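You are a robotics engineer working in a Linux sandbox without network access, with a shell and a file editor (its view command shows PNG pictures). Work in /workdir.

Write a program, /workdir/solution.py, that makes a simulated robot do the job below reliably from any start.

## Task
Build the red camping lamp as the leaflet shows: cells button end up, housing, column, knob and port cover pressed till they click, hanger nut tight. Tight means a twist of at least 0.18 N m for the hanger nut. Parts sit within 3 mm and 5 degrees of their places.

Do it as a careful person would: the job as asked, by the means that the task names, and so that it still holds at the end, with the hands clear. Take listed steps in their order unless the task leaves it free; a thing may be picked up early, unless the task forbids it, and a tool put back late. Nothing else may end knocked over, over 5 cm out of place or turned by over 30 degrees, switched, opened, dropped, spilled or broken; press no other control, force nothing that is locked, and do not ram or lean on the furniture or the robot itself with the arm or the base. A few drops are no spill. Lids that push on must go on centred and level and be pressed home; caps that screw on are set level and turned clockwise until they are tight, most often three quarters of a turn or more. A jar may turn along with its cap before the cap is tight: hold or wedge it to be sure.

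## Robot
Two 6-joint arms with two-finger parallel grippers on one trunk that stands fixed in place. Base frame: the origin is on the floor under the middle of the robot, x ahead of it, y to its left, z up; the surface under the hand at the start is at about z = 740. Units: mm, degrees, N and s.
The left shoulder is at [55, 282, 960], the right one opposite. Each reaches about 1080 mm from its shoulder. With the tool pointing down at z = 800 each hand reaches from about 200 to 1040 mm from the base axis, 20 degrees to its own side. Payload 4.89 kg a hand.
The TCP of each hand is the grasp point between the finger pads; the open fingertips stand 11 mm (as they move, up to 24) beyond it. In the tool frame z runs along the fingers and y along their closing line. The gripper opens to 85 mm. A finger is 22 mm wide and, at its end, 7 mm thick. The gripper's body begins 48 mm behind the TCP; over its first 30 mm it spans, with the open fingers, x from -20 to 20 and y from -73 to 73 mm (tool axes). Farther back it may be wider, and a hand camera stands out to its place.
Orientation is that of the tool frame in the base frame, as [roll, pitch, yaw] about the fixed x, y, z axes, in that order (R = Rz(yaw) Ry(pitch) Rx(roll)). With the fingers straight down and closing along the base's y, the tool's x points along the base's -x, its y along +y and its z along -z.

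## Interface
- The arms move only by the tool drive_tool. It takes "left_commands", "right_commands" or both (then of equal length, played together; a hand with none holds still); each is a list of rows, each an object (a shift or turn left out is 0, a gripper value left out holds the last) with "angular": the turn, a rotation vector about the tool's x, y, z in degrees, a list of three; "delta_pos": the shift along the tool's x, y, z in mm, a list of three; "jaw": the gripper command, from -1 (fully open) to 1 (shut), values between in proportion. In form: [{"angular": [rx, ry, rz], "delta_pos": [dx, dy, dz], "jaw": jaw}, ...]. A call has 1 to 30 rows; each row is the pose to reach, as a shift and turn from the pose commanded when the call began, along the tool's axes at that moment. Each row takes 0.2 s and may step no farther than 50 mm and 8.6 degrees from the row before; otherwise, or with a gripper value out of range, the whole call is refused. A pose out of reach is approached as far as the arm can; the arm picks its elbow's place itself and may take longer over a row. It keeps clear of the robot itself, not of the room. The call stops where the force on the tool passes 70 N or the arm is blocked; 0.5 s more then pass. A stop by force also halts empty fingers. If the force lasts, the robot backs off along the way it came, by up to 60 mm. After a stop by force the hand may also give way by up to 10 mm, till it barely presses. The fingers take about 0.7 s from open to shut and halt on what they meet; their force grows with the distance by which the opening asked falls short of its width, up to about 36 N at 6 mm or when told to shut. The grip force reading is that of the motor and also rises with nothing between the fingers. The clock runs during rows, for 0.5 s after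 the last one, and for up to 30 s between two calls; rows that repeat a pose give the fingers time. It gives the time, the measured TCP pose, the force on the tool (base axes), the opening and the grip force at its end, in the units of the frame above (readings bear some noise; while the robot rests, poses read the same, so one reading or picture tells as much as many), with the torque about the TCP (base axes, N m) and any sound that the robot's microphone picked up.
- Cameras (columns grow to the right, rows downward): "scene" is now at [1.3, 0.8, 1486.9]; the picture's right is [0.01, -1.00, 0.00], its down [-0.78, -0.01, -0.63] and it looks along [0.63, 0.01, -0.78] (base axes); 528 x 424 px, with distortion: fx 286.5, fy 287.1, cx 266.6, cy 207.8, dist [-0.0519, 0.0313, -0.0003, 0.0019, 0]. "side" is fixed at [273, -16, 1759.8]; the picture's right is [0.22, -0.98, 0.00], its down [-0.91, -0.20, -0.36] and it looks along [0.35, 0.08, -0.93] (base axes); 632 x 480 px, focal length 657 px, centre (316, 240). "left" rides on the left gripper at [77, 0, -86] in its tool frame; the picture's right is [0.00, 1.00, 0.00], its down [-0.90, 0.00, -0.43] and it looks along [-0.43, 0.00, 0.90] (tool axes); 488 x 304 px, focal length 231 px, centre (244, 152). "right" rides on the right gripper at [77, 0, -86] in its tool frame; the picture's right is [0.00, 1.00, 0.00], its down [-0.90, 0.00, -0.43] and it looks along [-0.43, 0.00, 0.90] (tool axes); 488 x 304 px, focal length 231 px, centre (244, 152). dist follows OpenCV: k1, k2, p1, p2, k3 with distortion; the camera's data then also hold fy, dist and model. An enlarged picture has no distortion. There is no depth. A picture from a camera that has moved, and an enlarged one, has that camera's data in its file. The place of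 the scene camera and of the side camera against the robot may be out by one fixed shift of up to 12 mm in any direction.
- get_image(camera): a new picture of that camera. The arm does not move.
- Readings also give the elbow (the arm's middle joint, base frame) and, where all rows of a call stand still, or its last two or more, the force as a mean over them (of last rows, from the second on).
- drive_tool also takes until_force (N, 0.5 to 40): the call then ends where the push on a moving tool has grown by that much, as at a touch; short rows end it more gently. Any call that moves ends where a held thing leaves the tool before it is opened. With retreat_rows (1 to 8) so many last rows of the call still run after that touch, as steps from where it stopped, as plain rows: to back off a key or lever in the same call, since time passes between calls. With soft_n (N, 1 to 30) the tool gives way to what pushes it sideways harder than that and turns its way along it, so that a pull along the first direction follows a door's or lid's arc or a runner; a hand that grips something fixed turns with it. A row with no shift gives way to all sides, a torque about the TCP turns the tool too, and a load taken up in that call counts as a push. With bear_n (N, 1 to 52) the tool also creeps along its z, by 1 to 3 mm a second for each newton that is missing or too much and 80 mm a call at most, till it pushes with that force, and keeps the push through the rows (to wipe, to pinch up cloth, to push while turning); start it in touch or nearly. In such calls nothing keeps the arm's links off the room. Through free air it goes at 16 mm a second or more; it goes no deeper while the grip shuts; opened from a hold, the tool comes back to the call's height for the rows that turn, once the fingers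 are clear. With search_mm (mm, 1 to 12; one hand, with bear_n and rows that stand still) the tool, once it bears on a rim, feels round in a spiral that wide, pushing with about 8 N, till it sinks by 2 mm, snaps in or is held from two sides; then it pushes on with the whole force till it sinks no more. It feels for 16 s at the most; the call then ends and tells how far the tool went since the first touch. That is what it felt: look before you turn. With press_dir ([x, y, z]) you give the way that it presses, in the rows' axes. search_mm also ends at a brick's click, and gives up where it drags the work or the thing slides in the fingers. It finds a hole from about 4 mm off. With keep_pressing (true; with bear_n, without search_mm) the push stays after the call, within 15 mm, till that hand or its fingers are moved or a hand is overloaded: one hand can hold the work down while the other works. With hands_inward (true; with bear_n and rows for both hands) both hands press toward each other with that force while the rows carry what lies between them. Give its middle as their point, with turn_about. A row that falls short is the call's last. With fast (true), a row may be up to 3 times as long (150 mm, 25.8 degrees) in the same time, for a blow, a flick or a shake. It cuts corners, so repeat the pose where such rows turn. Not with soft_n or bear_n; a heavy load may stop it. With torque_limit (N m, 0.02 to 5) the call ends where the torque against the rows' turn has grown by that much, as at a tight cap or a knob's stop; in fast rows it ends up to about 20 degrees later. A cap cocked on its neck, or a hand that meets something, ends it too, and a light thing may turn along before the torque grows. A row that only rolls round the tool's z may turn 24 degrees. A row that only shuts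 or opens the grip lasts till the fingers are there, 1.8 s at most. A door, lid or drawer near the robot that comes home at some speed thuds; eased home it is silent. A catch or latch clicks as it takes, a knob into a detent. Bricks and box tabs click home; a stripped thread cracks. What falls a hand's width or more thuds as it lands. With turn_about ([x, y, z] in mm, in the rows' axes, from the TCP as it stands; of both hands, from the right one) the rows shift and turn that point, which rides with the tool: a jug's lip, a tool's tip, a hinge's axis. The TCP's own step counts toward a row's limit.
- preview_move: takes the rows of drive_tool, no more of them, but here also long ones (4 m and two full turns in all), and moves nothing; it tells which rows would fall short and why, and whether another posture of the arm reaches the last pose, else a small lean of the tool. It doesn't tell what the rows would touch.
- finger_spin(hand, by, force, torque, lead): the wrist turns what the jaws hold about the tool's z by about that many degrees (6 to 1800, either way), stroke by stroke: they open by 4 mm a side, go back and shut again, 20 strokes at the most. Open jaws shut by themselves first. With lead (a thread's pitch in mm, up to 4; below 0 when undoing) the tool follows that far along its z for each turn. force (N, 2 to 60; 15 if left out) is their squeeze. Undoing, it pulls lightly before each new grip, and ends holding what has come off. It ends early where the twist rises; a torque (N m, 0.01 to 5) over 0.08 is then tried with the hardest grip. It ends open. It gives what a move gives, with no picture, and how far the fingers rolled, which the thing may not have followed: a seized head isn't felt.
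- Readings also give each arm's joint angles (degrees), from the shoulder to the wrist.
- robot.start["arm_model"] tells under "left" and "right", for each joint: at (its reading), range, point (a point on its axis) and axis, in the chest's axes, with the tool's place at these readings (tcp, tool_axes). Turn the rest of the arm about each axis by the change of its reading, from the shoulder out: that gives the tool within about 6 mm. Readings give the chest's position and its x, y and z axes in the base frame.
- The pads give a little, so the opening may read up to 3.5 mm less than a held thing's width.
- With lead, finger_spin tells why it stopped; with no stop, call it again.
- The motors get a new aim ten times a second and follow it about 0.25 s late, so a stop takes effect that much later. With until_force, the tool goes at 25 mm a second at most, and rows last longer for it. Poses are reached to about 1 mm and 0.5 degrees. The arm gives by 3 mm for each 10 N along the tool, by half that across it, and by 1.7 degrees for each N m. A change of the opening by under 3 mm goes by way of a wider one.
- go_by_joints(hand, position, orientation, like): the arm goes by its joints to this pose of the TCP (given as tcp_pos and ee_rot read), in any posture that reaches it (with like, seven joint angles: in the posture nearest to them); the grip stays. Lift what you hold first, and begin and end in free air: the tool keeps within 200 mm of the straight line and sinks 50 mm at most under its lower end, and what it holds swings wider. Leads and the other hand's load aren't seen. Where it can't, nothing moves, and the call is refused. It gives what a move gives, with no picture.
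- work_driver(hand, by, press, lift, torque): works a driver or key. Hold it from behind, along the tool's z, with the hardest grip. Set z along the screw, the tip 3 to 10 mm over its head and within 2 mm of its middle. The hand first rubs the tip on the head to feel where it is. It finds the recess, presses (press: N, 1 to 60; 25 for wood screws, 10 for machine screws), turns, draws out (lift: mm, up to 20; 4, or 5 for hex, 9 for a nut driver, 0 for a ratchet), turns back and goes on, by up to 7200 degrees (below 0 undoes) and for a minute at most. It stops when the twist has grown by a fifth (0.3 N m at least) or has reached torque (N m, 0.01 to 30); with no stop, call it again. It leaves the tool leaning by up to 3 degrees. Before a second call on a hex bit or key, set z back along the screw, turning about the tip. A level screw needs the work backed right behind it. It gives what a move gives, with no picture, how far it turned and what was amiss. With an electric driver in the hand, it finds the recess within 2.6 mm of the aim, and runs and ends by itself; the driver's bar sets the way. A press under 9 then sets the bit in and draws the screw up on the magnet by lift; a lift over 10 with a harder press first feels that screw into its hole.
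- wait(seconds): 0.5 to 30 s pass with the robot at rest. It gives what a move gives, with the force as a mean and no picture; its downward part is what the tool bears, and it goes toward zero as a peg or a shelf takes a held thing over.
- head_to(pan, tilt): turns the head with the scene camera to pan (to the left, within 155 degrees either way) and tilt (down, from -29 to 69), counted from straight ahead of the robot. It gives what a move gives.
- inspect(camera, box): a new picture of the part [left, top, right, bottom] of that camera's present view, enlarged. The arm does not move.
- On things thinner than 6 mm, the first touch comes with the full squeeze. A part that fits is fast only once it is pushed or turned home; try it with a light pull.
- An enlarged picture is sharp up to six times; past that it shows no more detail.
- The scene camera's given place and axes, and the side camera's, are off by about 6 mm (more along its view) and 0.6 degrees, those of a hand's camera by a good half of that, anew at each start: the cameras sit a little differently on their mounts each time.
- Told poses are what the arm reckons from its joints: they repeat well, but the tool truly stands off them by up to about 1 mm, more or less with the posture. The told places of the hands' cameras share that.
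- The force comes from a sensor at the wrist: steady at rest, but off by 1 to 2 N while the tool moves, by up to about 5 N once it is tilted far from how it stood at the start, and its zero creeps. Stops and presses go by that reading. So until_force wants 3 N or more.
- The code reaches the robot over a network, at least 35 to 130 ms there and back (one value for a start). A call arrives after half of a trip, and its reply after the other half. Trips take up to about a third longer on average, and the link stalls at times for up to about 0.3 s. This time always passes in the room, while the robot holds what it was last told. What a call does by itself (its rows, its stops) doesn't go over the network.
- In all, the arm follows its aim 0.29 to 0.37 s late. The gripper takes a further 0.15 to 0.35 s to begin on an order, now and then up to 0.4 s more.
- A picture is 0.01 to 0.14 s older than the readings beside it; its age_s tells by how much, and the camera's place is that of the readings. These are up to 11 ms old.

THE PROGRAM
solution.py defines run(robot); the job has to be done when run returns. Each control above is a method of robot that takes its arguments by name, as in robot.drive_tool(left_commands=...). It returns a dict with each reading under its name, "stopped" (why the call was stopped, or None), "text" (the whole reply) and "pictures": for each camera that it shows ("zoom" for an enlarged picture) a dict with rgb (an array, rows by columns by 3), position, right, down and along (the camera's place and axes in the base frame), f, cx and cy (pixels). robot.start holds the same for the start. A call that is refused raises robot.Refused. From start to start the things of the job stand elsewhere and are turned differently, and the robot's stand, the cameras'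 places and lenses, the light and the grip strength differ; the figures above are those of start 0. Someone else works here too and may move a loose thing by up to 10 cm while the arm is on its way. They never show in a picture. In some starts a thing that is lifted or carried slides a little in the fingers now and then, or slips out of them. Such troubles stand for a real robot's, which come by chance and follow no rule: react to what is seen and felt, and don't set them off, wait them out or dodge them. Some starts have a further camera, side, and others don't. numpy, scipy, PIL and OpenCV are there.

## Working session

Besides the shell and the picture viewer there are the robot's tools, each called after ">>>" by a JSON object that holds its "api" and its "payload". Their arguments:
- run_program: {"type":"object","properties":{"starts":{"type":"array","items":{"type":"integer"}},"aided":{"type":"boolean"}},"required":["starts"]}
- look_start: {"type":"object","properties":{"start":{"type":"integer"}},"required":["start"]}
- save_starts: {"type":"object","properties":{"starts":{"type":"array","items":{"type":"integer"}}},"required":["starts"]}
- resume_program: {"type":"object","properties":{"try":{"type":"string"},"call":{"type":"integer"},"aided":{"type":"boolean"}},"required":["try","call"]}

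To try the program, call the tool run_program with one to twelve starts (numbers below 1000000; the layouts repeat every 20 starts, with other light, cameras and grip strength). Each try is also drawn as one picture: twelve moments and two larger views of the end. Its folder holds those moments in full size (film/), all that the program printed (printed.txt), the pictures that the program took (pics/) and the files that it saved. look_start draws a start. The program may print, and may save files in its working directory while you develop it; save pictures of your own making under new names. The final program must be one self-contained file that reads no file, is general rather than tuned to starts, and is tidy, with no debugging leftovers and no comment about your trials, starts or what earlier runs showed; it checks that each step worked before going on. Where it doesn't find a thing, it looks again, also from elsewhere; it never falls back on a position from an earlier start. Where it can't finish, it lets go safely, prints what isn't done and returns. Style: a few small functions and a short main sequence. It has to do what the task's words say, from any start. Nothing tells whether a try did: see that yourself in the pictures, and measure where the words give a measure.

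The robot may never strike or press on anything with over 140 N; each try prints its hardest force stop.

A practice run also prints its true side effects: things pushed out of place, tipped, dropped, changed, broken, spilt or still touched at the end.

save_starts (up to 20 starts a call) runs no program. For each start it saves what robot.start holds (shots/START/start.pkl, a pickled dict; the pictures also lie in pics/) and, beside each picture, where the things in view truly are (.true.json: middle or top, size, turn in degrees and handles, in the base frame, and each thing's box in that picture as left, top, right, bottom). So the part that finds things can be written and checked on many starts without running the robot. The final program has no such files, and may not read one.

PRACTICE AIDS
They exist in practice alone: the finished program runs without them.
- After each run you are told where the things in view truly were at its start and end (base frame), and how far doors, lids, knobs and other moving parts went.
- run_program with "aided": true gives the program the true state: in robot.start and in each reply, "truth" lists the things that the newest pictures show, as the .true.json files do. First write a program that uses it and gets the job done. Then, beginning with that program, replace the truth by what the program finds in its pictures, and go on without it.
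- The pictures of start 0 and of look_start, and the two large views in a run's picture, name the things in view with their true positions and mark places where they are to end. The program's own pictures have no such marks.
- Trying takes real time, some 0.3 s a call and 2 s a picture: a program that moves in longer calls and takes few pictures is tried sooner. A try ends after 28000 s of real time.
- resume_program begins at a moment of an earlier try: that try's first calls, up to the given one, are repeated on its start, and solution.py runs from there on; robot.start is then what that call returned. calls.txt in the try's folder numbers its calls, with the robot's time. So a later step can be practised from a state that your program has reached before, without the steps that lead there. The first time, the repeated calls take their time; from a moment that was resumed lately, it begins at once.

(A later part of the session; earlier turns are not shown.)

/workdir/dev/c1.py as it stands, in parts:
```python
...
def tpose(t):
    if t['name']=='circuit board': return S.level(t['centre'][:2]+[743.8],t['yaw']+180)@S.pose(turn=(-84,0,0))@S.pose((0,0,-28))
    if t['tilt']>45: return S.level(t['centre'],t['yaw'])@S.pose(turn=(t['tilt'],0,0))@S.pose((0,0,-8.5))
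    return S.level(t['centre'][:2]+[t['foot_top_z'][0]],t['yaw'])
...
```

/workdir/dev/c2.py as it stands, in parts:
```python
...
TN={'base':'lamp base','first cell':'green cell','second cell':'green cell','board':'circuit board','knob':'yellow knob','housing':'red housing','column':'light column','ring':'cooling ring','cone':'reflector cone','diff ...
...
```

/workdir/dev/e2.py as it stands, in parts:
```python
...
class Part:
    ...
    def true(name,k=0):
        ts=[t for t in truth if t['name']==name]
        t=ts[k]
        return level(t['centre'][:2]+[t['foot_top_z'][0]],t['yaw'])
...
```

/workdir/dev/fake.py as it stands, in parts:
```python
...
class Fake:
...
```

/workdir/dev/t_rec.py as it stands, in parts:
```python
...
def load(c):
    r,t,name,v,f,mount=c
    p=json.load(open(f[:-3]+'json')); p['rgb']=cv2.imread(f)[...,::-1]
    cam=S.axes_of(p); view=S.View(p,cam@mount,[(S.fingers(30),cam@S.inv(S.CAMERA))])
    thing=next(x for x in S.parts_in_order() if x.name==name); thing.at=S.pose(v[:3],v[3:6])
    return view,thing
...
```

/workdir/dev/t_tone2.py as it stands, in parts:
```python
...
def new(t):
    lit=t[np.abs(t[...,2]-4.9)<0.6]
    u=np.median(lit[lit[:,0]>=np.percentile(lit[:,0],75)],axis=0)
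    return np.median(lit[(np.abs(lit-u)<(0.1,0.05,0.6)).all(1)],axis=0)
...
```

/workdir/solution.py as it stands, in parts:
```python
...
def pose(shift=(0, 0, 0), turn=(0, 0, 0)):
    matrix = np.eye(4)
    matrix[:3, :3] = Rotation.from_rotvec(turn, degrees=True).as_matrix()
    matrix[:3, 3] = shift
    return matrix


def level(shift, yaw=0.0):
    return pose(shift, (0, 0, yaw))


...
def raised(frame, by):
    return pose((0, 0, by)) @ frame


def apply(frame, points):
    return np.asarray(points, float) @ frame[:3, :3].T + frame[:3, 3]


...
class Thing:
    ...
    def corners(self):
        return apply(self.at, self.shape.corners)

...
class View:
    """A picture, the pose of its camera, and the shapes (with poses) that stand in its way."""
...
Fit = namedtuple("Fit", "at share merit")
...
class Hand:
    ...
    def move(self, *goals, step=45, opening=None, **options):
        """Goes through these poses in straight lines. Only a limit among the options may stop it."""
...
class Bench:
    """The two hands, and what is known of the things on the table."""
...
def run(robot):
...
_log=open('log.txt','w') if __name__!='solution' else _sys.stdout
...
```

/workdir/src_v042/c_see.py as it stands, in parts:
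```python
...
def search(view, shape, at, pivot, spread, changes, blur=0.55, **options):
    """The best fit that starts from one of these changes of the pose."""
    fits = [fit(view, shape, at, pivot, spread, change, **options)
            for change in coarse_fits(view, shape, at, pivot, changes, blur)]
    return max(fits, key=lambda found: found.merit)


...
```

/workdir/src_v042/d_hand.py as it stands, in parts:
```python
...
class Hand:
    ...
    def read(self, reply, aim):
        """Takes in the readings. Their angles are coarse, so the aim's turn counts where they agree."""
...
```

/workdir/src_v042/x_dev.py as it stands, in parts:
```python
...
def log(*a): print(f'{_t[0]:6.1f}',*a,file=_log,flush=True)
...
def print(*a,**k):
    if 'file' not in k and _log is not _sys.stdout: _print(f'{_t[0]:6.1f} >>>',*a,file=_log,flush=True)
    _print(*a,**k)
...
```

```bash
cd /workdir && grep -B10 -A5 "didn't go home" runs/044_start314/log.txt | cut -c1-190 | grep -v "move {} .*err" ; echo ...; grep -B4 -A10 "not where" runs/044_start315/log.txt | cut -c1-250 | grep -v "move {} .*err"; echo ...; grep -B5 -A8 "slipped" runs/044_start405/log.txt | cut -c1-170 | grep -v "move {} .*err"; for d in runs/044_*; do echo $d "clicks:" $(grep -c snap $d/log.txt) "Mz:" $(grep "bear_n': 30}" $d/log.txt | grep move | tail -2 | sed 's/.*Mz \([-0-9.]*\).*/\1/' | tr '\n' ' ') "searches" $(grep -c search_mm $d/log.txt) "min shares:" $(grep -E "recognise" $d/log.txt | awk '{print $(NF-1)}' | sort -n | head -1) $(grep "fit check_lamp" $d/log.txt | awk '{print $(NF-1)}' | sort -n | head -1) $(grep "fit mount" $d/log.txt | awk '{print $(NF-1)}' | sort -n | head -1) $(grep "fit hand_over" $d/log.txt | awk '{print $(NF-1)}' | sort -n | head -1); done
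```

```text
 443.7    fit check_hold change [ 0.22  0.3  -0.11] [ 0.1  0.1 -0. ] share 0.92 296
 443.7    fit check_hold change [ 0.25  0.32 -0.15] [ 0.1  0.1 -0.6] share 0.91 288
 443.7    fit check_lamp change [-0.06 -0.02  0.68] [ 0.  0. -0.] share 0.83 490
 447.6   lined up diffuser gap 99.5 err [-0.52 -0.63] hold [ 0.09  0.17 72.19] [  90.  -155.7    0.1] lamp [715.27  40.87 742.21] [  -0.     0.  -124.7]
 452.4       r move {'until_force': 4} [725.5  54.8 920.1] err [ 0.5 -0.2 -0.4] roll 1 F [-0.6 -0.2 -0.2] Mz 0.01 w 51.5 
 454.1       r move {'until_force': 4} [725.7  55.1 905.1] err [ 0.7  0.1 12.5] roll 1 F [-0.1  0.   0.4] Mz -0.01 w 51.5 stopped in row 6 (right hand): the force on the tool changed by as m
 456.0       r press {'bear_n': 10} [726.4  55.4 904.6]  roll 1 F [-1.5  1.3  9.6] Mz -0.01 w 51.5 
 472.9       r press {'bear_n': 10, 'search_mm': 3} [727.1  55.1 903.7]  roll 0 F [0.4 1.4 7.2] Mz 0.01 w 51.5 the right tool went since the first touch: [0.9, -0.2, -1.0]
 472.9   pressed diffuser gap 3.1
 472.9 >>> Mishap: the diffuser didn't go home.
 476.9    fit check_hold change [-1.1  -0.42  0.65] [-0.3  1.1 -0. ] share 0.66 113
 476.9    fit check_hold change [-2.72 -3.42  1.16] [-3.5  3.   1.5] share 0.97 342
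 479.1       r move {'until_force': 4} [539.6  56.9 815.4] err [ 0.1 -0.1 41.6] roll -12 F [-0.4  0.   0.8] Mz 0.0 w 51.5 stopped in row 7 (right hand): the force on the tool changed by as m
 480.4       r set_opening {} [539.5  56.9 815.4]  roll -12 F [-0.7 -0.2  0. ] Mz 0.0 w 60.3 
...
 248.9    fit mount change [-0.54 -0.17  0.73] [-0.3  0.7  0.1] share 0.99 335
 248.9   plan housing left None w 57.9 d 23.0 lean 0 cost -1.2 at [578. 431. 773.]
 252.5    recognise housing [601.22 390.84 769.  ] [  38.6 -103.5 -103.5] off [ 23.  -40.4  29. ] 0.31 -169
 252.5 >>> Mishap: the housing is not where it was.
 286.9   survey leafl[915   2] base[631  52] stand[605 246] colum[ 647 -161] diffu[ 584 -339] housi[526 495] hood[ 729 -419] nut[593 -96] ring[763 -29] cone[ 500 -235] stand[ 646 -163]
 306.9    recognise base [631.9   52.75 740.04] [-0.   0.  66.7] off [ 1.2  0.3 -0.6] 0.78 520
 306.9   plan housing left None w 58.0 d 23.0 lean 0 cost -1.5 at [526. 495. 773.]
 316.8    recognise housing [526.94 494.07 740.47] [-0.  0. -0.] off [ 0.9 -1.   0.5] 0.87 274
 323.8       l move {'until_force': 4} [527.  494.2 801.7] err [0.1 0.1 0.3] roll 10 F [-0.3  0.2  0.4] Mz -0.01 w 67.3 
 325.8       l set_opening {} [526.9 494.2 801.8]  roll 10 F [-0.4  0.2  0.4] Mz -0.02 w 58.0 
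...
 168.2    recognise board [428.84 -54.09 740.86] [ -17.5 -111.   123.2] off [ 0.2 -0.4 -0.3] 0.91 354
 178.8       r move {'until_force': 4} [421.1 -78.  764.3] err [-0.   0.1  0.1] roll -44 F [ 0.1 -0.1  0.5] Mz 0.01 w 38.8 
 180.2       r set_opening {} [421.1 -78.  764.3]  roll -44 F [0.  0.  0.5] Mz 0.0 w 30.1 
 187.7       r set_opening {} [457.5 -50.9 971.1]  roll 42 F [-0.2  0.   1.4] Mz -0.01 w 38.8 
 187.7 >>> Mishap: the board slipped out.
 223.4   survey leafl[908 -28] base[ 562 -238] stand[604 247] colum[598   6] diffu[ 647 -456] housi[479 386] hood[ 567 -123] board[528 -23]! nut[ 579 -406] ring[678 -57] 
 243.0    recognise base [ 562.16 -237.62  740.12] [ -0.   -0.  153.7] off [ 0.4  0.3 -0.3] 0.85 418
 243.0    fit find_on_lamp change [-1.27  0.11 -2.67] [-0.3  0.4 -0.1] share 0.25 -101
 243.0   plan board right hand_over w 30.0 d 4.1 lean 0 cost 5.1 at [528. -23. 746.]
 252.3    recognise board [508.38 -42.53 740.9 ] [-79.3  32.9 -36.6] off [ 0.  -0.3  0. ] 0.88 312
 262.5       r move {'until_force': 4} [526.9 -24.9 764.6] err [ 0.6 -0.3  0.3] roll -17 F [ 0.2 -0.1  0.4] Mz 0.01 w 39.1 
--
 277.3       l move {'until_force': 4} [ 540.3    6.8 1079.1] err [0.1 0.2 0.6] roll -46 F [-2.   3.4  0.1] Mz 0.33 w 41.9 
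 279.4       l set_opening {} [ 541.     7.4 1079.6]  roll -46 F [-1.5  5.2  2. ] Mz 0.31 w 30.1 
 280.7       r set_opening {} [ 508.9  -12.3 1069.1]  roll -1 F [-1.3 -0.1  2.5] Mz -0.1 w 44.0 
 290.3       l set_opening {} [ 550.8  -45.4 1049.6]  roll -20 F [-1.7  2.8  0.2] Mz 0.2 w 38.8 
 290.3 >>> Mishap: the board slipped out.
 324.0   survey leafl[908 -28] base[ 561 -238] stand[604 247] colum[598   6] diffu[ 647 -456] housi[479 386] hood[ 567 -123] board[ 716 -129]! nut[ 579 -406] ring[678 -57
 343.3    recognise base [ 562.39 -237.79  740.13] [ -0.   -0.  153.7] off [ 1.5 -0.2  0. ] 0.84 398
 343.3    fit find_on_lamp change [-0.81 -0.1  -2.46] [ 0.   0.5 -0.2] share 0.2 -131
 343.3   plan board right hand_over w 30.0 d 4.1 lean 0 cost 1.5 at [ 716. -129.  746.]
 351.8    recognise board [ 742.3  -113.87  740.85] [-49.  -85.3  94.7] off [ 2.1  1.6 -0. ] 0.9 346
runs/044_start310 clicks: 4 Mz: 0.28 0.36 searches 0 min shares: 0.78 0.66 0.73 0.61
runs/044_start311 clicks: 4 Mz: 0.29 0.34 searches 1 min shares: 0.71 0.58 0.72 0.58
runs/044_start313 clicks: 4 Mz: 0.3 0.36 searches 0 min shares: 0.74 0.6 0.74 0.58
runs/044_start314 clicks: 4 Mz: 0.29 0.41 searches 1 min shares: 0.7 0.66 0.73 0.57
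runs/044_start315 clicks: 5 Mz: 0.31 0.41 searches 1 min shares: 0.31 0.57 0.7 0.68
runs/044_start316 clicks: 4 Mz: 0.29 0.33 searches 0 min shares: 0.81 0.65 0.73 0.67
runs/044_start319 clicks: 4 Mz: 0.32 0.41 searches 0 min shares: 0.6 0.6 0.74 0.56
runs/044_start401 clicks: 4 Mz: 0.31 0.38 searches 0 min shares: 0.74 0.69 0.71 0.79
runs/044_start402 clicks: 5 Mz: 0.31 0.38 searches 0 min shares: 0.67 0.64 0.68 0.7
runs/044_start403 clicks: 4 Mz: 0.22 0.36 searches 0 min shares: 0.76 0.7 0.7 0.73
runs/044_start405 clicks: 4 Mz: 0.25 0.38 searches 0 min shares: 0.78 0.72 0.74 0.62
runs/044_start406 clicks: 4 Mz: 0.28 0.34 searches 0 min shares: 0.75 0.71 0.76 0.69
```

```bash
cd /workdir && for s in 315 402; do grep -E "snap|lined up" runs/044_start$s/log.txt | sed 's/hold .*//' | cut -c1-130,200-330 | head -13; echo; done; for s in 311 315; do grep -B4 -A4 search_mm runs/044_start$s/log.txt | cut -c1-200; echo; done
```

```text
  86.6   lined up first cell gap 22.3 err [0.01 0.13] 
 116.3   lined up second cell gap 22.5 err [-0.26  0.07] 
 175.4   lined up board gap 18.5 err [-0.23 -0.09] 
 209.6   lined up port cover gap 9.0 err [0.21 0.23] 
 211.2       r move {'until_force': 4} [629.   96.7 793.3] err [-0.  -0.2  8.1] roll -34 F [-0.4 -0.2 -0.8] Mz 0.02 w 11.9 heard: y as much as was asked; the commanded pose now lies on the row's line, as far along as the tool got
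 242.1   lined up knob gap 13.1 err [ 0.26 -0.07] 
 243.9       l move {'until_force': 4} [665.8  81.  797.8] err [-0.4 -0.1  8.7] roll -40 F [-0.3 -0.3  1.4] Mz 0.01 w 20.3 heard:  as much as was asked; the commanded pose now lies on the row's line, as far along as the tool got
 336.4   lined up housing gap 50.6 err [ 0.32 -0.67] 
 339.9       l move {'until_force': 4} [624.6  35.7 827.8] err [-0.3  0.5  8. ] roll 0 F [ 0.7  0.6 -1.3] Mz 0.0 w 58.0 heard: snas much as was asked; the commanded pose now lies on the row's line, as far along as the tool got
 371.0   lined up column gap 11.3 err [0.9  0.99] 
 374.2       r press {'bear_n': 10} [624.7  36.  898.7]  roll -8 F [-3.8 -1.4  9.3] Mz 0.02 w 17.7 heard: snap
 399.7   lined up ring gap 98.9 err [ 0.13 -0.24] 
 429.6   lined up cone gap 86.2 err [ 0.22 -0.26] 

  86.1   lined up first cell gap 22.2 err [-0.29  0.15] 
 113.1   lined up second cell gap 23.1 err [ 0.49 -0.37] 
 177.7   lined up board gap 18.2 err [0.23 0.16] 
 266.4   lined up port cover gap 8.9 err [-0.3 -0.1] 
 267.9       l move {'until_force': 4} [675.9 -34.4 792.4] err [-0.1  0.3  8.3] roll -28 F [0.3 0.4 1.6] Mz 0.02 w 12.1 heard: sna much as was asked; the commanded pose now lies on the row's line, as far along as the tool got
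 293.8   lined up knob gap 12.9 err [-0.22  0.16] 
 295.6       l move {'until_force': 4} [676.6 -74.4 798.8] err [ 0.2 -0.1  8.6] roll 15 F [0.3 0.8 1.3] Mz -0.03 w 20.9 heard: sna much as was asked; the commanded pose now lies on the row's line, as far along as the tool got
 329.9   lined up housing gap 51.1 err [ 0.55 -0.04] 
 333.5       l move {'until_force': 4} [618.5 -56.2 828.1] err [ 0.3 -0.1  8.6] roll -32 F [-0.3  0.1 -1.5] Mz 0.0 w 57.2 heard: s as much as was asked; the commanded pose now lies on the row's line, as far along as the tool got
 364.3   lined up column gap 12.7 err [0.09 0.29] 
 366.0       r move {'until_force': 4} [617.3 -56.  899.3] err [ 0.  -0.2  7.6] roll -10 F [-0.1 -1.2 -1.3] Mz 0.0 w 18.0 heard: s as much as was asked; the commanded pose now lies on the row's line, as far along as the tool got
 394.1   lined up ring gap 98.9 err [ 0.27 -0.05] 
 424.6   lined up cone gap 87.1 err [ 0.47 -0.61] 

 495.0   lined up diffuser gap 98.9 err [-0.06 -0.31] hold [-0.56  0.17 71.82] [-46.6 173.7  -0.2] lamp [682.14  12.88 741.03] [ 0.  -0.   8.3]
 499.7       r move {'until_force': 4} [664.5   9.8 918.7] err [ 0.5 -0.  -0.1] roll 2 F [0.2 0.4 0.1] Mz 0.02 w 51.7 
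 501.5       r move {'until_force': 4} [664.9   9.2 903.9] err [ 0.9 -0.6 12.8] roll 2 F [-0.2  0.1  1.5] Mz 0.02 w 51.7 stopped in row 6 (right hand): the force on the tool changed by as much as was 
 503.4       r press {'bear_n': 10} [665.    9.7 903.6]  roll 2 F [-1.7 -0.5 10.7] Mz -0.01 w 51.7 
 520.3       r press {'bear_n': 10, 'search_mm': 3} [664.8   9.8 898.7]  roll -3 F [ 0.3 -2.1  7.9] Mz -0.02 w 51.7 the right tool went since the first touch: [-0.1, 0.3, -4.7]
 520.3   pressed diffuser gap -0.3
 522.1       r set_opening {} [664.8   9.7 898.8]  roll -3 F [0.2 0.  0.2] Mz 0.01 w 61.6 
 523.8       r move {} [664.8  10.8 956.4] err [ 0.   1.1 -4.1] roll -2 F [ 0.3  0.1 -0.1] Mz 0.0 w 61.6 
 523.8    fit mount change [-0.04  0.05  0.25] [-0.1  0.2  0.1] share 0.99 333

 459.0   lined up diffuser gap 98.8 err [ 0.2 -0.4] hold [-0.4   0.17 72.62] [ -46.6 -173.9    0.2] lamp [630.97  51.03 740.38] [-0.   0.  66.7]
 463.6       r move {'until_force': 4} [624.1  33.8 919.1] err [ 0.4 -0.   0.2] roll -8 F [-0.5  0.  -0.3] Mz 0.01 w 51.6 
 465.4       r move {'until_force': 4} [623.9  33.6 904. ] err [ 0.2 -0.2 12.8] roll -8 F [-0.5  0.6  0.7] Mz 0.02 w 51.6 stopped in row 6 (right hand): the force on the tool changed by as much as was
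 467.3       r press {'bear_n': 10} [623.8  34.1 903.8]  roll -8 F [-2.9 -0.5 10.3] Mz -0.05 w 51.6 
 484.1       r press {'bear_n': 10, 'search_mm': 3} [623.3  35.4 898.7]  roll -11 F [-2.4 -2.5  7.7] Mz 0.03 w 51.3 the right tool went since the first touch: [-0.7, 1.2, -5.3]
 484.1   pressed diffuser gap -0.5
 486.0       r set_opening {} [623.2  35.4 898.7]  roll -11 F [-0.5  0.   0. ] Mz 0.02 w 60.3 
 487.7       r move {} [623.1  35.3 956.6] err [-0.1 -0.1 -3.6] roll -12 F [-0.6  0.2 -0.3] Mz 0.01 w 60.3 
 487.7    fit mount change [-1.46  0.47  0.5 ] [-0.4  0.3 -0.1] share 0.99 333
```

```bash
cd /workdir && cat > dev/t_dif.py <<'E'
import glob,re,sys,numpy as np
name=sys.argv[1]
def nums(s): return np.array([float(x) for x in re.findall(r'-?\d+\.?\d*(?:e[-+]?\d+)?',s)])
R=[]
for f in sorted(glob.glob('/workdir/runs/0[3-9]*/log.txt')):
    if int(f.split('/')[-2][:3])<int(sys.argv[2]): continue
    L=open(f).read().split('\n')
    for i,l in enumerate(L):
        if f'lined up {name}' in l:
            e0=nums(re.search(r'err (\[.*?\])',l)[1]); j=i+1; last=None; errs=[]
            while 'pressed' not in L[j] and '>>>' not in L[j]:
                if 'until_force' in L[j]: errs.append(nums(re.search(r'err (\[.*?\])',L[j])[1])); hand=L[j].split()[1]
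                j+=1
            if not errs: continue
            srch=any('search_mm' in x for x in L[i:j]); e=errs[min(1,len(errs)-1)]
            R.append((f.split('/')[-2],hand,(e0+errs[0][:2]).round(1),(e0+e[:2]).round(1),e[2],srch,L[j].split()[-1]))
R.sort(key=lambda r:np.linalg.norm(r[3]))
print(len(R),'early',sum(r[4]>10.5 for r in R),'search',sum(r[5] for r in R))
for r in R: print(r[0][4:].replace('start',''),r[1],np.linalg.norm(r[3]).round(1),r[3],r[4],'SEARCH '+r[6] if r[5] else '',end=' | ')
E
python3 dev/t_dif.py diffuser 35
```

```text
57 early 8 search 8
104 r 0.1 [ 0.1 -0. ] 8.5  | 314 l 0.1 [0.1 0. ] 8.5  | 84 r 0.1 [0.1 0.1] 8.3  | 145 l 0.1 [ 0.1 -0.1] 8.2  | 174 r 0.1 [-0.1  0.1] 9.0  | 180 r 0.1 [0.1 0.1] 8.3  | 254 r 0.1 [-0.1  0.1] 8.2  | 403 r 0.1 [ 0.1 -0.1] 8.3  | 142 r 0.2 [-0.1 -0.2] 8.1  | 182 r 0.2 [0.2 0.1] 7.8  | 149 l 0.3 [-0.3 -0. ] 8.4  | 193 l 0.3 [ 0.3 -0. ] 7.8  | 100 r 0.3 [ 0.3 -0. ] 7.9  | 319 r 0.3 [ 0.3 -0.1] 8.1  | 165 l 0.4 [ 0.2 -0.3] 8.6  | 213 r 0.4 [ 0.2 -0.3] 7.6  | 316 l 0.4 [0.2 0.3] 8.1  | 158 r 0.4 [0.2 0.4] 8.0  | 138 r 0.4 [ 0.4 -0.2] 8.1  | 234 r 0.5 [0.5 0. ] 8.0  | 401 r 0.5 [ 0.5 -0.1] 7.2  | 86 r 0.5 [ 0.5 -0.2] 7.7  | 313 r 0.5 [0.5 0.2] 8.4  | 141 l 0.5 [0.2 0.5] 8.1  | 314 r 0.5 [ 0.2 -0.5] 12.5 SEARCH 3.1 | 409 r 0.6 [0.4 0.4] 7.9  | 87 r 0.6 [0.6 0.1] 8.5  | 143 r 0.6 [0.6 0.1] 7.8  | 92 r 0.6 [ 0.6 -0.2] 12.8 SEARCH 1.4 | 412 r 0.6 [0.6 0.2] 7.6  | 310 l 0.6 [0.6 0.2] 7.9  | 194 r 0.7 [0.  0.7] 7.7  | 140 r 0.7 [0.5 0.5] 8.3  | 137 r 0.7 [0.5 0.5] 7.6  | 315 r 0.7 [ 0.4 -0.6] 12.8 SEARCH -0.5 | 173 r 0.8 [0.7 0.3] 8.3  | 154 r 0.8 [-0.5 -0.6] 12.6 SEARCH -0.2 | 309 l 0.8 [ 0.5 -0.6] 8.0  | 157 r 0.8 [ 0.8 -0. ] 8.2  | 181 r 0.8 [0.7 0.4] 7.8  | 154 l 0.8 [ 0.2 -0.8] 8.4  | 150 l 0.8 [0.8 0.2] 7.5  | 406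 r 0.8 [0.8 0.2] 7.9  | 132 r 0.9 [ 0.8 -0.3] 7.8  | 405 l 0.9 [ 0.7 -0.5] 8.2  | 99 r 0.9 [0.4 0.8] 8.3  | 402 r 0.9 [0.9 0.2] 7.9  | 178 r 0.9 [0.8 0.5] 7.4  | 155 r 0.9 [0.9 0.3] 8.1  | 158 r 0.9 [ 0.3 -0.9] 12.6 SEARCH -0.6 | 148 r 1.0 [0.8 0.6] 8.1  | 154 r 1.0 [ 0.6 -0.8] 13.0 SEARCH 0.3 | 156 l 1.0 [1. 0.] 8.4  | 153 r 1.1 [0.8 0.8] 7.9  | 311 r 1.2 [ 0.8 -0.9] 12.8 SEARCH -0.3 | 409 l 1.3 [ 1.2 -0.6] 13.9 SEARCH 5.3 | 91 r 1.4 [ 1.4 -0.2] 8.7  | 
```

```bash
cd /workdir && cat dev/allfake.sh; wc -l dev/fake.py; cat dev/fake.py | cut -c1-220; ls dev
```

```text
(python3 dev/t_fake.py 20 21 22 23 24 25 26 27 28 29 > /tmp/f1.txt 2>&1 &  python3 dev/t_fake.py 30 31 32 33 34 35 36 37 38 39 > /tmp/f2.txt 2>&1; wait); cat /tmp/f1.txt /tmp/f2.txt | grep -v -E "built|^$|^calls" | sed 's/ at \[.*//; s/^ *[0-9.]* *plan//' | cut -c1-110 | tr '\n' '|' | sed 's/|==/\n/g; s/  */ /g'
30 dev/fake.py
"""A kinematic stand-in for the robot, to catch plain errors before a run."""
import pickle, json, numpy as np
from scipy.spatial.transform import Rotation
class Fake:
    class Refused(Exception): pass
    def __init__(s,k=0):
        s.start=pickle.load(open(f'/workdir/shots/{k}/start.pkl','rb'))
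        s.start['truth']=json.load(open(f'/workdir/shots/{k}/pics/000_scene.true.json'))['things']
        s.r=dict(s.start); s.n=0
    def T(s,h):
        T=np.eye(4); T[:3,3]=s.r[h+'_tcp_pos']; T[:3,:3]=Rotation.from_euler('xyz',s.r[h+'_ee_rot'],degrees=True).as_matrix(); return T
    def drive_tool(s,left_commands=None,right_commands=None,**o):
        s.r=dict(s.r); s.n+=1
        for h,rows in(('left',left_commands),('right',right_commands)):
            if not rows: continue
            assert len(rows)<=30
            T=s.T(h); last=np.eye(4)
            for row in rows:
                C=np.eye(4); C[:3,3]=row.get('delta_pos',(0,0,0)); C[:3,:3]=Rotation.from_rotvec(row.get('angular',(0,0,0)),degrees=True).as_matrix()
                d=np.linalg.inv(last)@C; last=C
                assert np.linalg.norm(d[:3,3])<=50 and np.degrees(Rotation.from_matrix(d[:3,:3]).magnitude())<=8.6
                if 'jaw' in row: s.r[h+'_opening']=max(0,42.1-42.7*row['jaw']) if row['jaw']<1 else s.r[h+'_opening']-12
            T=T@C; s.r[h+'_tcp_pos']=list(T[:3,3]); s.r[h+'_ee_rot']=list(Rotation.from_matrix(T[:3,:3]).as_euler('xyz',degrees=True))
        s.r['t']+=.2*len(rows or left_commands)+.5; s.r['text']=''
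        return s.r
    def get_image(s,camera): return s.r
    def inspect(s,camera,box):
        import solution
        C=s.T(camera)@solution.CAMERA
        return dict(pictures=dict(zoom=dict(rgb=np.zeros((304,488,3),np.uint8),position=C[:3,3],right=C[:3,0],down=C[:3,1],along=C[:3,2],f=231,cx=244,cy=152)))
allfake.sh
base.py
base_fit.json
c1.py
c2.py
c3.py
c4.py
c5.py
c6.py
c7.py
data.py
e1.py
e10.py
e11.py
e12.py
e13.py
e14.py
e2.py
e3.py
e5.py
e6.py
e7.py
e8.py
e9.py
ed.py
ev.sh
fake.py
geo.py
m1.py
m2.py
m3.py
m4.py
m5.py
mis.sh
p1.py
p2.py
p3.py
p4.py
p5.py
sets.pkl
sum.py
t_193.py
t_board.py
t_cal.py
t_cams.py
t_cast.py
t_col.py
t_cov.py
t_dif.py
t_edge.py
t_edge2.py
t_fake.py
t_hold.py
t_hold2.py
t_hold3.py
t_old.py
t_reach.py
t_rec.py
t_ring.py
t_show.py
t_stray.py
t_surv.py
t_surv2.py
t_tone.py
t_tone2.py
t_wall.py
```

```bash
cd /workdir && cat dev/t_fake.py | cut -c1-240; python3 - <<'E'
import json,glob,numpy as np
np.set_printoptions(suppress=True,linewidth=200)
D={}
for k in range(400,420):
    T={}
    for f in glob.glob(f'shots/{k}/pics/*.true.json'):
        for t in json.load(open(f))['things']:
            T.setdefault((t['name'],tuple(t['centre'])),t)
    for (n,c),t in T.items(): D.setdefault(n,[]).append(c[:2])
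for n,c in D.items(): c=np.array(c); print(n,len(c),c.min(0),c.max(0))
print(list(T.values())[0])
E
```

```text
import sys,time,io; sys.path[:0]=['/workdir','/workdir/dev']
import solution as S, fake, numpy as np, data
from c1 import tpose
from c2 import TN
sets=data.sets(); S._DRAW=False
S.fit=lambda v,s,at,*a,**k:S.Fit(at,1.,100); S.coarse_fit=lambda *a:np.zeros(6); S.recognise=lambda v,t:S.Fit(t.at,1.,100); S.Hand.calibrate=lambda h:None
S.tighten=lambda h:None
EDGE=[-565]; S.View.table_points=lambda v:EDGE[0]; S.View.begin_search=lambda v,t:None; S.View.block=lambda *a:None
def take(self,part,at,width):
    self.reply[self.name+'_opening']=self.robot.r[self.name+'_opening']=self.opening=width; self.part,self.hold,self.width=part,S.inv(self.tool)@at,width
S.Hand.take=take
def feel(self,goal): self.move(S.raised(goal,8) if sys._getframe(1).f_code.co_name=='insert' and self.part.shape not in(S.RING,S.CONE) else S.raised(goal,35) if sys._getframe(1).f_code.co_name=='set_down' else goal); self.reply['text']='sna
S.Hand.feel=feel
for s in map(int,sys.argv[1:]):
    def find(views,th):
        if th.at is None:
            t=[t for t in sets[s]['truth'] if t['name']==TN.get(th.name,th.name)][th.name=='second cell']; th.at=tpose(t)
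            if t['tilt']>45 and th.name=='port cover': th.at[2,3]+=S.TABLE-th.corners[:,2].min()
        return 1,th.at
    S.find=find; right={1:-626,4:-626,6:-626,2:-682,3:-682,7:-682,12:-682}.get(s%20,-575); back=1018 if right==-682 else 1068
    EDGE[0]=np.array([[340,right,740],[back-80,right,740],[back,right+80,740],[back,right+1160,740],[back-25,right+1185,740],[340,right+1185,740.]])
    S._log=io.StringIO(); r=fake.Fake(s%20); t0=time.time(); print('==',s)
    S.run(r); L=S._log.getvalue().split('\n')
    open(f'/tmp/fake{s}.txt','w').write('\n'.join(L))
    print('\n'.join(l for l in L if ' plan ' in l and ('None' not in l and 'board' not in l or float(l.split('cost')[1].split()[0])>3)))
    print('calls',r.n,'t',round(r.r['t']),'cpu',round(time.time()-t0))
lamp base 20 [ 509. -237.] [805.  69.]
green cell 40 [ 468. -129.] [867. 502.]
circuit board 20 [478. -42.] [911. 346.]
cooling ring 20 [ 454. -529.] [926.  62.]
reflector cone 20 [ 411. -504.] [881.  46.]
white diffuser 20 [ 455. -466.] [837.   3.]
red hood 20 [ 497. -417.] [888.  41.]
red housing 20 [448. 185.] [889. 507.]
yellow knob 20 [ 511. -187.] [807. 407.]
port cover 20 [ 505. -168.] [893. 344.]
light column 20 [ 474. -256.] [854.   7.]
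hanger nut 20 [ 411. -494.] [855. -59.]
cell stand 20 [565. 145.] [805. 245.]
column stand 20 [ 474. -256.] [854.   7.]
leaflet 14 [847. -70.] [958.  71.]
{'name': 'lamp base', 'centre': [536.0, 69.0, 758.0], 'size': [120.0, 86.0, 36.0], 'yaw': 5.0, 'tilt': 0, 'foot_top_z': [740.0, 776.0], 'box': [286, 175, 322, 224]}
```

```bash
cd /workdir && cat > dev/t_rand.py <<'E'
"""Planner on random layouts, with a kinematic stand-in."""
import sys,time,io,json,glob,pickle,os; sys.path[:0]=['/workdir','/workdir/dev']
import solution as S, fake, numpy as np, data, cv2
from c1 import tpose
from c2 import TN
np.set_printoptions(suppress=True,linewidth=200)
sets=data.sets(); S._DRAW=False
def table(s):
    right={1:-626,4:-626,6:-626,2:-682,3:-682,7:-682,12:-682}.get(s%20,-575); return right,1018 if right==-682 else 1068
def layout(s):
    out={}
    for th in S.Bench(fake.Fake(0)).things:
        t=[t for t in sets[s]['truth'] if t['name']==TN.get(th.name,th.name)][th.name=='second cell']; th.at=tpose(t)
        if t['tilt']>45 and th.name=='port cover': th.at[2,3]+=S.TABLE-th.corners[:,2].min()
        out[th.name]=th.at
    return out
SH={t.name:t.shape for t in S.Bench(fake.Fake(0)).things}
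def hull(n,at): return cv2.convexHull(S.apply(at,SH[n].points)[:,:2].astype(np.float32))
def gapb(a,b):
    if cv2.intersectConvexConvex(a,b)[0]>0: return 0
    return min(min(-cv2.pointPolygonTest(q,tuple(map(float,p[0])),True) for p in r) for q,r in((a,b),(b,a)))
L={s:layout(s) for s in range(20,40)}
if sys.argv[1]=='gaps':
    G=[]
    for s,l in L.items():
        H={n:hull(n,a) for n,a in l.items()}; N=list(H)
        G+=[(round(gapb(H[a],H[b])),s,a,b) for i,a in enumerate(N) for b in N[:i] if {a,b}!={'column','column stand'}]
    print(sorted(G)[:30]); print([g for g in sorted(G) if 'leaflet' in g][:8]); print([g for g in sorted(G) if 'base' in g][:8]); sys.exit()
def random_layout(seed):
    g=np.random.default_rng(seed); s=20+seed%20; right,back=table(s); out={'leaflet':L[s]['leaflet']}; H={'leaflet':hull('leaflet',out['leaflet'])}
    for n in ['cell stand','base']+[n for n in SH if n not in('leaflet','cell stand','base','column')]:
        for _ in range(3000):
            o=int(g.integers(20,40)); at=L[o][n]; mid=S.apply(at,SH[n].corners).mean(0)*[1,1,0]
            shift=np.array([*g.normal(0,12 if n=='cell stand' else 30,2),0])+[0,right-table(o)[0],0]
            turn=g.uniform(-180,180) if 'stand' not in n else g.normal(0,8)
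            M=S.pose(mid+shift)@S.level((0,0,0),turn)@S.pose(-mid); h=hull(n,M@at); c=mid+shift
            if 400<c[0]<min(930,back-110) and right+70<c[1]<right+1110 and c[0]-c[1]<back-right-330 and all(gapb(h,k)>(25 if m=='leaflet' else GAP) for m,k in H.items()): break
        out[n],H[n]=M@at,h
        if n=='column stand': out['column']=M@L[o]['column']
    return s,out
GAP=float(os.environ.get('GAP',20))
S.fit=lambda v,s,at,*a,**k:S.Fit(at,1.,100); S.coarse_fits=lambda *a:[np.zeros(6)]; S.recognise=lambda v,t:S.Fit(t.at,1.,100); S.Hand.calibrate=lambda h:None
S.tighten=lambda h:None
EDGE=[0]; S.View.table_points=lambda v:EDGE[0]; S.View.begin_search=lambda v,t,b=():None; S.View.block=lambda *a:None
def take(self,part,at,grasp):
    self.reply[self.name+'_opening']=self.robot.r[self.name+'_opening']=self.opening=grasp.width; self.part,self.hold,self.width,self.stance=part,S.inv(self.tool)@at,grasp.width,self.tool
    part.touched,part.sought_at=True,None
S.Hand.take=take
def feel(self,goal):
    who=sys._getframe(1).f_code.co_name
    self.move(S.raised(goal,8) if who=='lower' and self.part.shape not in(S.RING,S.CONE) else S.raised(goal,35) if who=='set_down' else goal)
    if who=='lower' and self.part.clicks: self.clicked=True
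S.Hand.feel=feel
for seed in range(int(sys.argv[1]),int(sys.argv[2])):
    s,lay=random_layout(seed); now=dict(lay)
    def find(views,th): return 1,(th.at if th.at is not None else lay[th.name])
    S.find=find; right,back=table(s)
    EDGE[0]=np.array([[340,right,740],[back-80,right,740],[back,right+80,740],[back,right+1160,740],[back-25,right+1185,740],[340,right+1185,740.]])
    S._log=io.StringIO(); S._print=lambda *a,**k:print(*a,**k) if 'file' in k else None; r=fake.Fake(s%20); t0=time.time()
    S.run(r); T=S._log.getvalue().split('\n'); open(f'/tmp/rand{seed}.txt','w').write('\n'.join(T))
    costs=[(float(l.split('cost')[1].split()[0]),l.split('plan')[1].split(' w ')[0],l.split(' at ')[1]) for l in T if ' plan ' in l]
    print(seed,'OK' if 'lamp is built' in S._log.getvalue() else 'FAIL',sorted({l.split('>>>')[1] for l in T if '>>>' in l and 'built' not in l}),'plans',len(costs),[c for c in costs if c[0]>12][:3],'cpu',round(time.time()-t0),flush=True)
E
python3 dev/t_rand.py gaps; timeout 500 python3 dev/t_rand.py 0 2
```

```text
[(1, 34, 'first cell', 'cell stand'), (3, 33, 'board', 'cell stand'), (5, 25, 'first cell', 'cell stand'), (6, 36, 'board', 'cell stand'), (17, 28, 'first cell', 'cell stand'), (17, 29, 'first cell', 'cell stand'), (19, 24, 'housing', 'cell stand'), (19, 26, 'port cover', 'base'), (21, 20, 'knob', 'cell stand'), (22, 21, 'second cell', 'cell stand'), (22, 30, 'housing', 'cell stand'), (22, 38, 'base', 'leaflet'), (23, 35, 'cell stand', 'base'), (23, 35, 'second cell', 'cell stand'), (23, 36, 'column stand', 'ring'), (24, 26, 'second cell', 'cell stand'), (24, 39, 'column stand', 'ring'), (25, 32, 'board', 'first cell'), (25, 32, 'port cover', 'cell stand'), (25, 38, 'second cell', 'leaflet'), (26, 24, 'first cell', 'cell stand'), (26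, 26, 'hood', 'leaflet'), (26, 33, 'ring', 'diffuser'), (27, 22, 'column stand', 'port cover'), (27, 23, 'board', 'first cell'), (27, 27, 'port cover', 'base'), (27, 29, 'port cover', 'leaflet'), (27, 33, 'port cover', 'cell stand'), (27, 35, 'port cover', 'ring'), (27, 38, 'port cover', 'board')]
[(22, 38, 'base', 'leaflet'), (25, 38, 'second cell', 'leaflet'), (26, 26, 'hood', 'leaflet'), (27, 29, 'port cover', 'leaflet'), (28, 32, 'board', 'leaflet'), (30, 25, 'board', 'leaflet'), (30, 27, 'board', 'leaflet'), (30, 28, 'board', 'leaflet')]
[(19, 26, 'port cover', 'base'), (22, 38, 'base', 'leaflet'), (23, 35, 'cell stand', 'base'), (27, 27, 'port cover', 'base'), (28, 26, 'second cell', 'base'), (28, 33, 'cell stand', 'base'), (28, 37, 'board', 'base'), (29, 34, 'knob', 'base')]
0 OK [] plans 14 [] cpu 13
1 OK [] plans 13 [] cpu 15
```

```bash
cd /workdir && sed -i "s/(25 if m=='leaflet' else GAP)/(22 if m=='leaflet' else 1 if m=='cell stand' and seed%3==0 else GAP)/" dev/t_rand.py && (timeout 570 python3 dev/t_rand.py 2 42 > /tmp/r1.txt 2>&1 & timeout 570 python3 dev/t_rand.py 100 140 > /tmp/r2.txt 2>&1; wait); cat /tmp/r1.txt /tmp/r2.txt | grep -c OK; cat /tmp/r1.txt /tmp/r2.txt | grep -v "OK \[\] plans [0-9]* \[\]" | cut -c1-260
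```

```text
80
/workdir/solution.py:1446: UserWarning: Gimbal lock detected. Setting third angle to zero since it is not possible to uniquely determine all angles.
  try: return _drive(self,rows,aim,**o)
/workdir/solution.py:1446: UserWarning: Gimbal lock detected. Setting third angle to zero since it is not possible to uniquely determine all angles.
  try: return _drive(self,rows,aim,**o)
```

```bash
cd /workdir && cat > dev/t_cells.py <<'E'
import sys,glob,os,json,numpy as np,cv2
rows=[]
for run in sys.argv[1:]:
    got=[]
    for f in sorted(glob.glob(f'runs/{run}/pics/*_zoom.png'),key=lambda s:int(os.path.basename(s).split('_')[0])):
        im=cv2.imread(f); b,g,r=np.log(im.astype(float)+4).transpose(2,0,1)
        green=((g-(r+b)/2>.3)&(g>r+.3)&(g>b+.1)); blue=(b-r>.8)&(b-g>.3); red=(r-g>.8)
        if green.mean()>.012 and blue.mean()>.004 and red.mean()<.02 and json.load(open(f[:-3]+'json'))['f']>400: got.append((f,im,green))
    ims=[]
    for f,im,green in got[:40]:
        n=cv2.connectedComponentsWithStats(green.astype(np.uint8))
        ims.append(cv2.putText(cv2.resize(im,(330,250)),f'{run[-3:]} {os.path.basename(f)[:-9]}',(3,15),0,.5,(0,255,255)))
    rows.append(np.hstack((ims[-6:-2]+[np.zeros((250,330,3),np.uint8)]*4)[:4]))
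cv2.imwrite('pics/a.png',np.vstack(rows))
E
python3 dev/t_cells.py 041_start303 041_start304 041_start308 041_start300
```

```text
(no output)
```

View /workdir/pics/a.png

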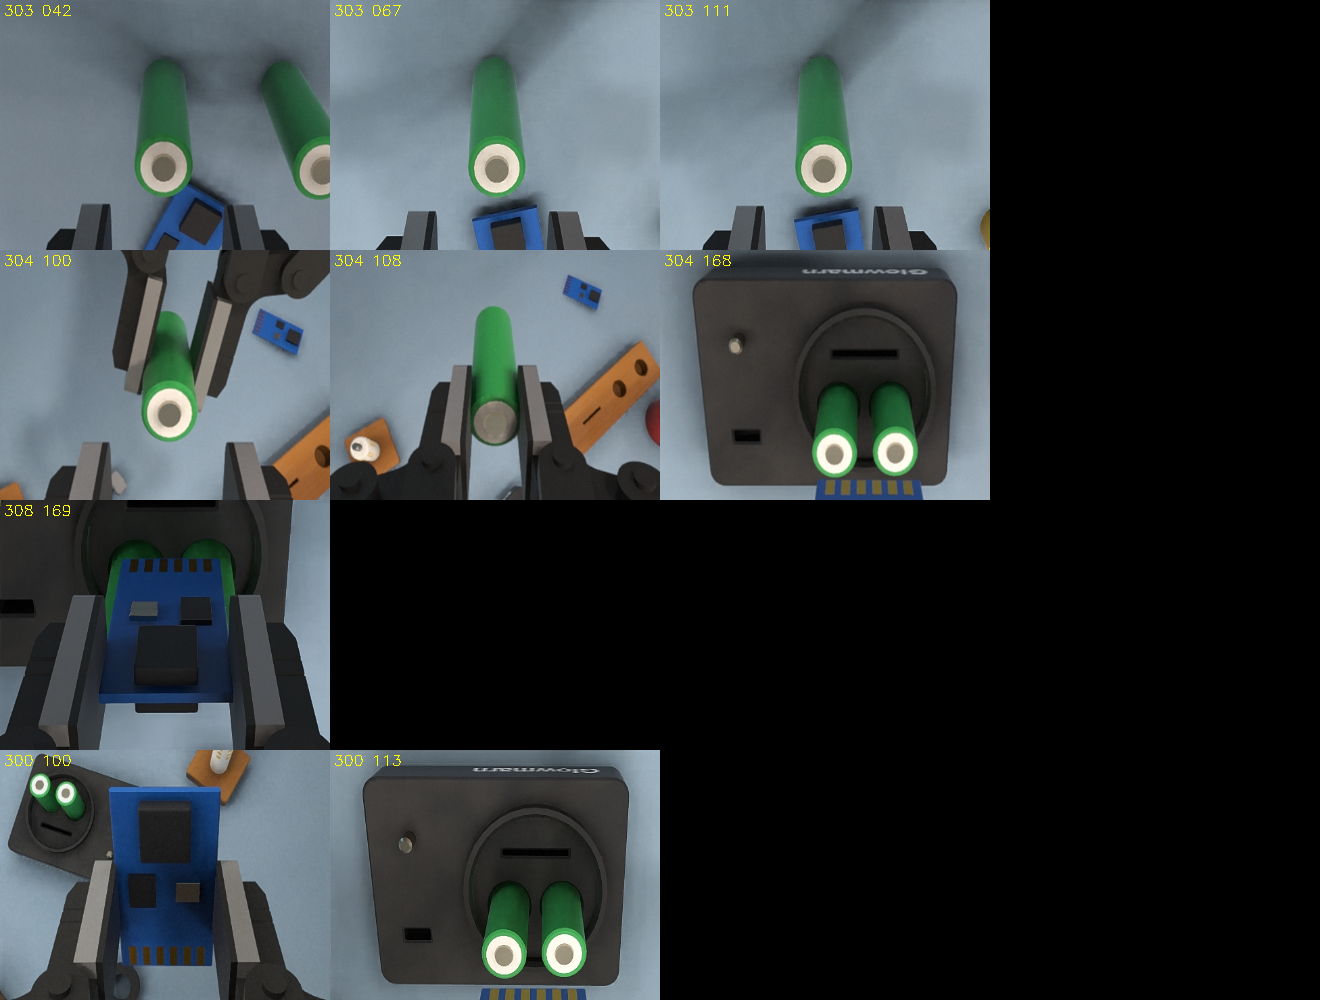

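```bash
cd /workdir && ls runs/041_start308/pics/*_zoom.png | awk -F/ '{n=$NF+0; if(n>=140&&n<=180) print}' | tail -8 | xargs python3 mont.py 4 0.55; python3 - <<'E'
import re
s=open('/workdir/dev/t_tone2.py').read()
s=s.replace("lit=t[np.abs(t[...,2]-4.9)<0.6]","lit=t[t[...,2]>=np.median(t[...,2])-0.5]").replace('Pool(4)','Pool(2)')
open('/workdir/dev/t_tone2.py','w').write(s)
E
python3 dev/t_tone2.py | grep -v "start309\|start137" | cut -c1-120 | head -40; cat src/a_geo.py
```

```text
2144
[[-0.18 -0.05 -0.36]
 [-0.   -0.   -0.07]
 [-0.   -0.   -0.  ]
 [ 0.    0.    0.  ]
 [ 0.    0.    0.  ]
 [ 0.24  0.    0.01]
 [ 0.37  0.02  0.18]]
[[ 0.07 -0.03  4.56]
 [ 0.11 -0.    4.73]
 [ 0.13  0.01  4.83]
 [ 0.2   0.02  4.98]
 [ 0.26  0.04  5.15]
 [ 0.32  0.05  5.24]
 [ 0.34  0.06  5.52]]
[[0.   0.42]
 [0.17 0.51]
 [0.53 0.54]
 [0.69 0.69]
 [0.86 0.86]
 [0.89 0.89]
 [0.92 0.92]]
runs/043_start132/pics/027_zoom.png [ 0.32 -0.03  4.88] [ 0.3  -0.04  5.04] 0.7 0.7
runs/043_start132/pics/262_zoom.png [ 0.32 -0.03  4.82] [ 0.3  -0.04  5.  ] 0.71 0.71
runs/043_start132/pics/268_zoom.png [ 0.32 -0.03  4.96] [ 0.3  -0.04  5.13] 0.65 0.66
runs/043_start409/pics/025_zoom.png [0.12 0.05 4.99] [0.37 0.05 4.91] 0.17 0.71
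runs/043_start409/pics/027_zoom.png [0.11 0.05 4.94] [0.36 0.05 4.89] 0.19 0.66
runs/043_start409/pics/030_zoom.png [0.11 0.05 4.88] [0.37 0.06 4.87] 0.21 0.62
runs/043_start409/pics/304_zoom.png [0.12 0.05 4.99] [0.36 0.05 4.91] 0.16 0.75
runs/043_start409/pics/306_zoom.png [0.12 0.05 4.96] [0.36 0.05 4.9 ] 0.18 0.69
runs/043_start409/pics/308_zoom.png [0.11 0.05 4.93] [0.37 0.05 4.91] 0.21 0.63
runs/044_start319/pics/025_zoom.png [0.2  0.02 5.  ] [ 0.02 -0.01  4.87] 0.0 0.72
runs/044_start319/pics/027_zoom.png [0.1  0.04 4.91] [ 0.03 -0.01  4.89] 0.0 0.68
runs/044_start319/pics/032_zoom.png [ 0.07 -0.01  4.76] [ 0.03 -0.01  4.93] 0.65 0.68
runs/044_start319/pics/034_zoom.png [0.09 0.03 4.94] [ 0.03 -0.01  4.98] 0.08 0.76
runs/044_start319/pics/037_zoom.png [ 0.08 -0.03  4.88] [ 0.02 -0.01  4.9 ] 0.42 0.85
"""Builds the camping lamp. Lengths are in mm, angles in degrees, poses are 4 x 4 matrices."""
from collections import namedtuple
from contextlib import suppress
from dataclasses import dataclass, field
from functools import cached_property, lru_cache, partial
from itertools import product

import cv2
import numpy as np
from numpy.linalg import inv, norm
from scipy.spatial import ConvexHull
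from scipy.spatial.transform import Rotation

TABLE = 740.0


class Failed(Exception):
    """A step did not work."""


# ---------------------------------------------------------------- poses and shapes

def pose(shift=(0, 0, 0), turn=(0, 0, 0)):
    matrix = np.eye(4)
    matrix[:3, :3] = Rotation.from_rotvec(turn, degrees=True).as_matrix()
    matrix[:3, 3] = shift
    return matrix


def level(shift, yaw=0.0):
    return pose(shift, (0, 0, yaw))


def yaws(step, span=360):
    return [level((0, 0, 0), yaw) for yaw in range(0, span, step)]


def top_down(place, yaw=0.0):
    """The pose of a tool that points straight down."""
    return level(place, yaw) @ pose(turn=(0, 180, 0))


def raised(frame, by):
    return pose((0, 0, by)) @ frame


def apply(frame, points):
    return np.asarray(points, float) @ frame[:3, :3].T + frame[:3, 3]


def turn_of(frame):
    return Rotation.from_matrix(frame[:3, :3]).as_rotvec(degrees=True)


def apart(first, second):
    """The distance and the angle between two poses."""
    change = inv(first) @ second
    return np.array([norm(change[:3, 3]), norm(turn_of(change))])


def heading(vector):
    return np.degrees(np.arctan2(vector[1], vector[0]))


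def circle(radius, z, x=0.0, y=0.0, corners=40):
    angles = np.arange(corners) * 2 * np.pi / corners
    return np.c_[x + radius * np.cos(angles), y + radius * np.sin(angles), np.full(corners, z)]


def oblong(width, depth, z, x=0.0, y=0.0, rounding=0.0):
    points = []
    for quarter, (sx, sy) in enumerate([(1, 1), (-1, 1), (-1, -1), (1, -1)]):
        for angle in (quarter + np.linspace(0, 1, 5 if rounding else 1)) * np.pi / 2:
            points.append([x + sx * (width / 2 - rounding) + rounding * np.cos(angle),
                           y + sy * (depth / 2 - rounding) + rounding * np.sin(angle), z])
    return np.array(points)


def cylinder(radius, bottom, top, top_radius=None, **place):
    return circle(radius, bottom, **place), circle(top_radius or radius, top, **place)


def block(width, depth, bottom, top, **place):
    return oblong(width, depth, bottom, **place), oblong(width, depth, top, **place)


def upright(outline):
    """Stands a level outline up in the x-z plane: y becomes z and z becomes -y."""
    return apply(pose(turn=(90, 0, 0)), outline)


class Shape:
    """Convex solids, each between two outlines, and further outlines that show on them."""

    def __init__(self, solids, marks=()):
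        self.solids, self.marks = list(solids), list(marks)
        self.outlines = [line for solid in self.solids for line in solid] + self.marks
        self.corners = np.vstack([np.vstack(solid) for solid in self.solids])
        self.size = np.ptp(self.corners, axis=0).max()
        self.planes = [np.unique(ConvexHull(np.vstack(solid)).equations.round(4), axis=0)
                       for solid in self.solids]

    @cached_property
    def points(self):
        """Points along all edges."""
        lines = [(line, np.roll(line, -1, 0)) for line in self.outlines] + self.solids
        return np.vstack([np.linspace(start, end, int(norm(end - start, axis=1).max() / 6) + 2).reshape(-1, 3)
                          for start, end in lines])

    def joined(self, other, at):
        return Shape(self.solids + [[apply(at, line) for line in solid] for solid in other.solids],
                     self.marks + [apply(at, line) for line in other.marks])

    def distance(self, points):
        """How far each point lies outside the shape, at the least."""
        return np.min([(points @ p[:, :3].T + p[:, 3]).max(1) for p in self.planes], axis=0)

    def hides(self, points, eye, margin=-0.15):
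        """Which points lie behind or inside the shape, seen from the eye."""
        hidden = np.zeros(len(points), bool)
        for planes in self.planes:
            rate = (eye - points) @ planes[:, :3].T + 1e-9
            meets = (margin - points @ planes[:, :3].T - planes[:, 3]) / rate
            enters, leaves = np.where(rate < 0, meets, 0), np.where(rate > 0, meets, 1)
            hidden |= enters.max(1).clip(0) < leaves.min(1)
        return hidden

    def edges(self, eye, step):
        """Points on the edges that the eye sees, and the edges' directions there."""
        starts, ends = list(self.outlines), [np.roll(line, -1, 0) for line in self.outlines]
        for low, high in self.solids:
            facing = (np.cross(np.roll(low, -1, 0) - low, high - low) * (eye - low)).sum(1) > 0
            border = facing != np.roll(facing, 1)
            starts.append(low[border])
            ends.append(high[border])
        starts = np.vstack(starts)
        spans = np.vstack(ends) - starts
        lengths = norm(spans, axis=1)
        total = np.r_[0, lengths.cumsum()]
        along = np.arange(step / 2, total[-1], step)
        index = np.searchsorted(total, along) - 1
        ways = spans[index] / lengths[index, None]
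        points = starts[index] + ways * (along - total[index])[:, None]
        seen = ~self.hides(points, eye)
        return points[seen], ways[seen]


def crowding(shape, at, others, room=15.0):
    """A cost for coming nearer to the others (shapes with poses) than this; infinite where they touch."""
    cost = 0.0
    corners = apply(at, shape.corners)
    for other, frame in others:
        box = apply(frame, other.corners)
        if max((box.min(0) - corners.max(0)).max(), (corners.min(0) - box.max(0)).max()) < room:
            gap = min(room, other.distance(apply(inv(frame) @ at, shape.points)).min(),
                      shape.distance(apply(inv(at) @ frame, other.points)).min())
            cost += (room / gap - 1) if gap > 1 else np.inf
    return cost


def best(rated):
    """Of pairs of a rating and a value, the one with the highest rating."""
    return max(rated, key=lambda pair: pair[0])


def cheapest(options, cost):
    """The option with the least cost, or None if all costs are infinite."""
    return best([(-np.inf, None)] + [(-cost(option), option) for option in options])[1]
```

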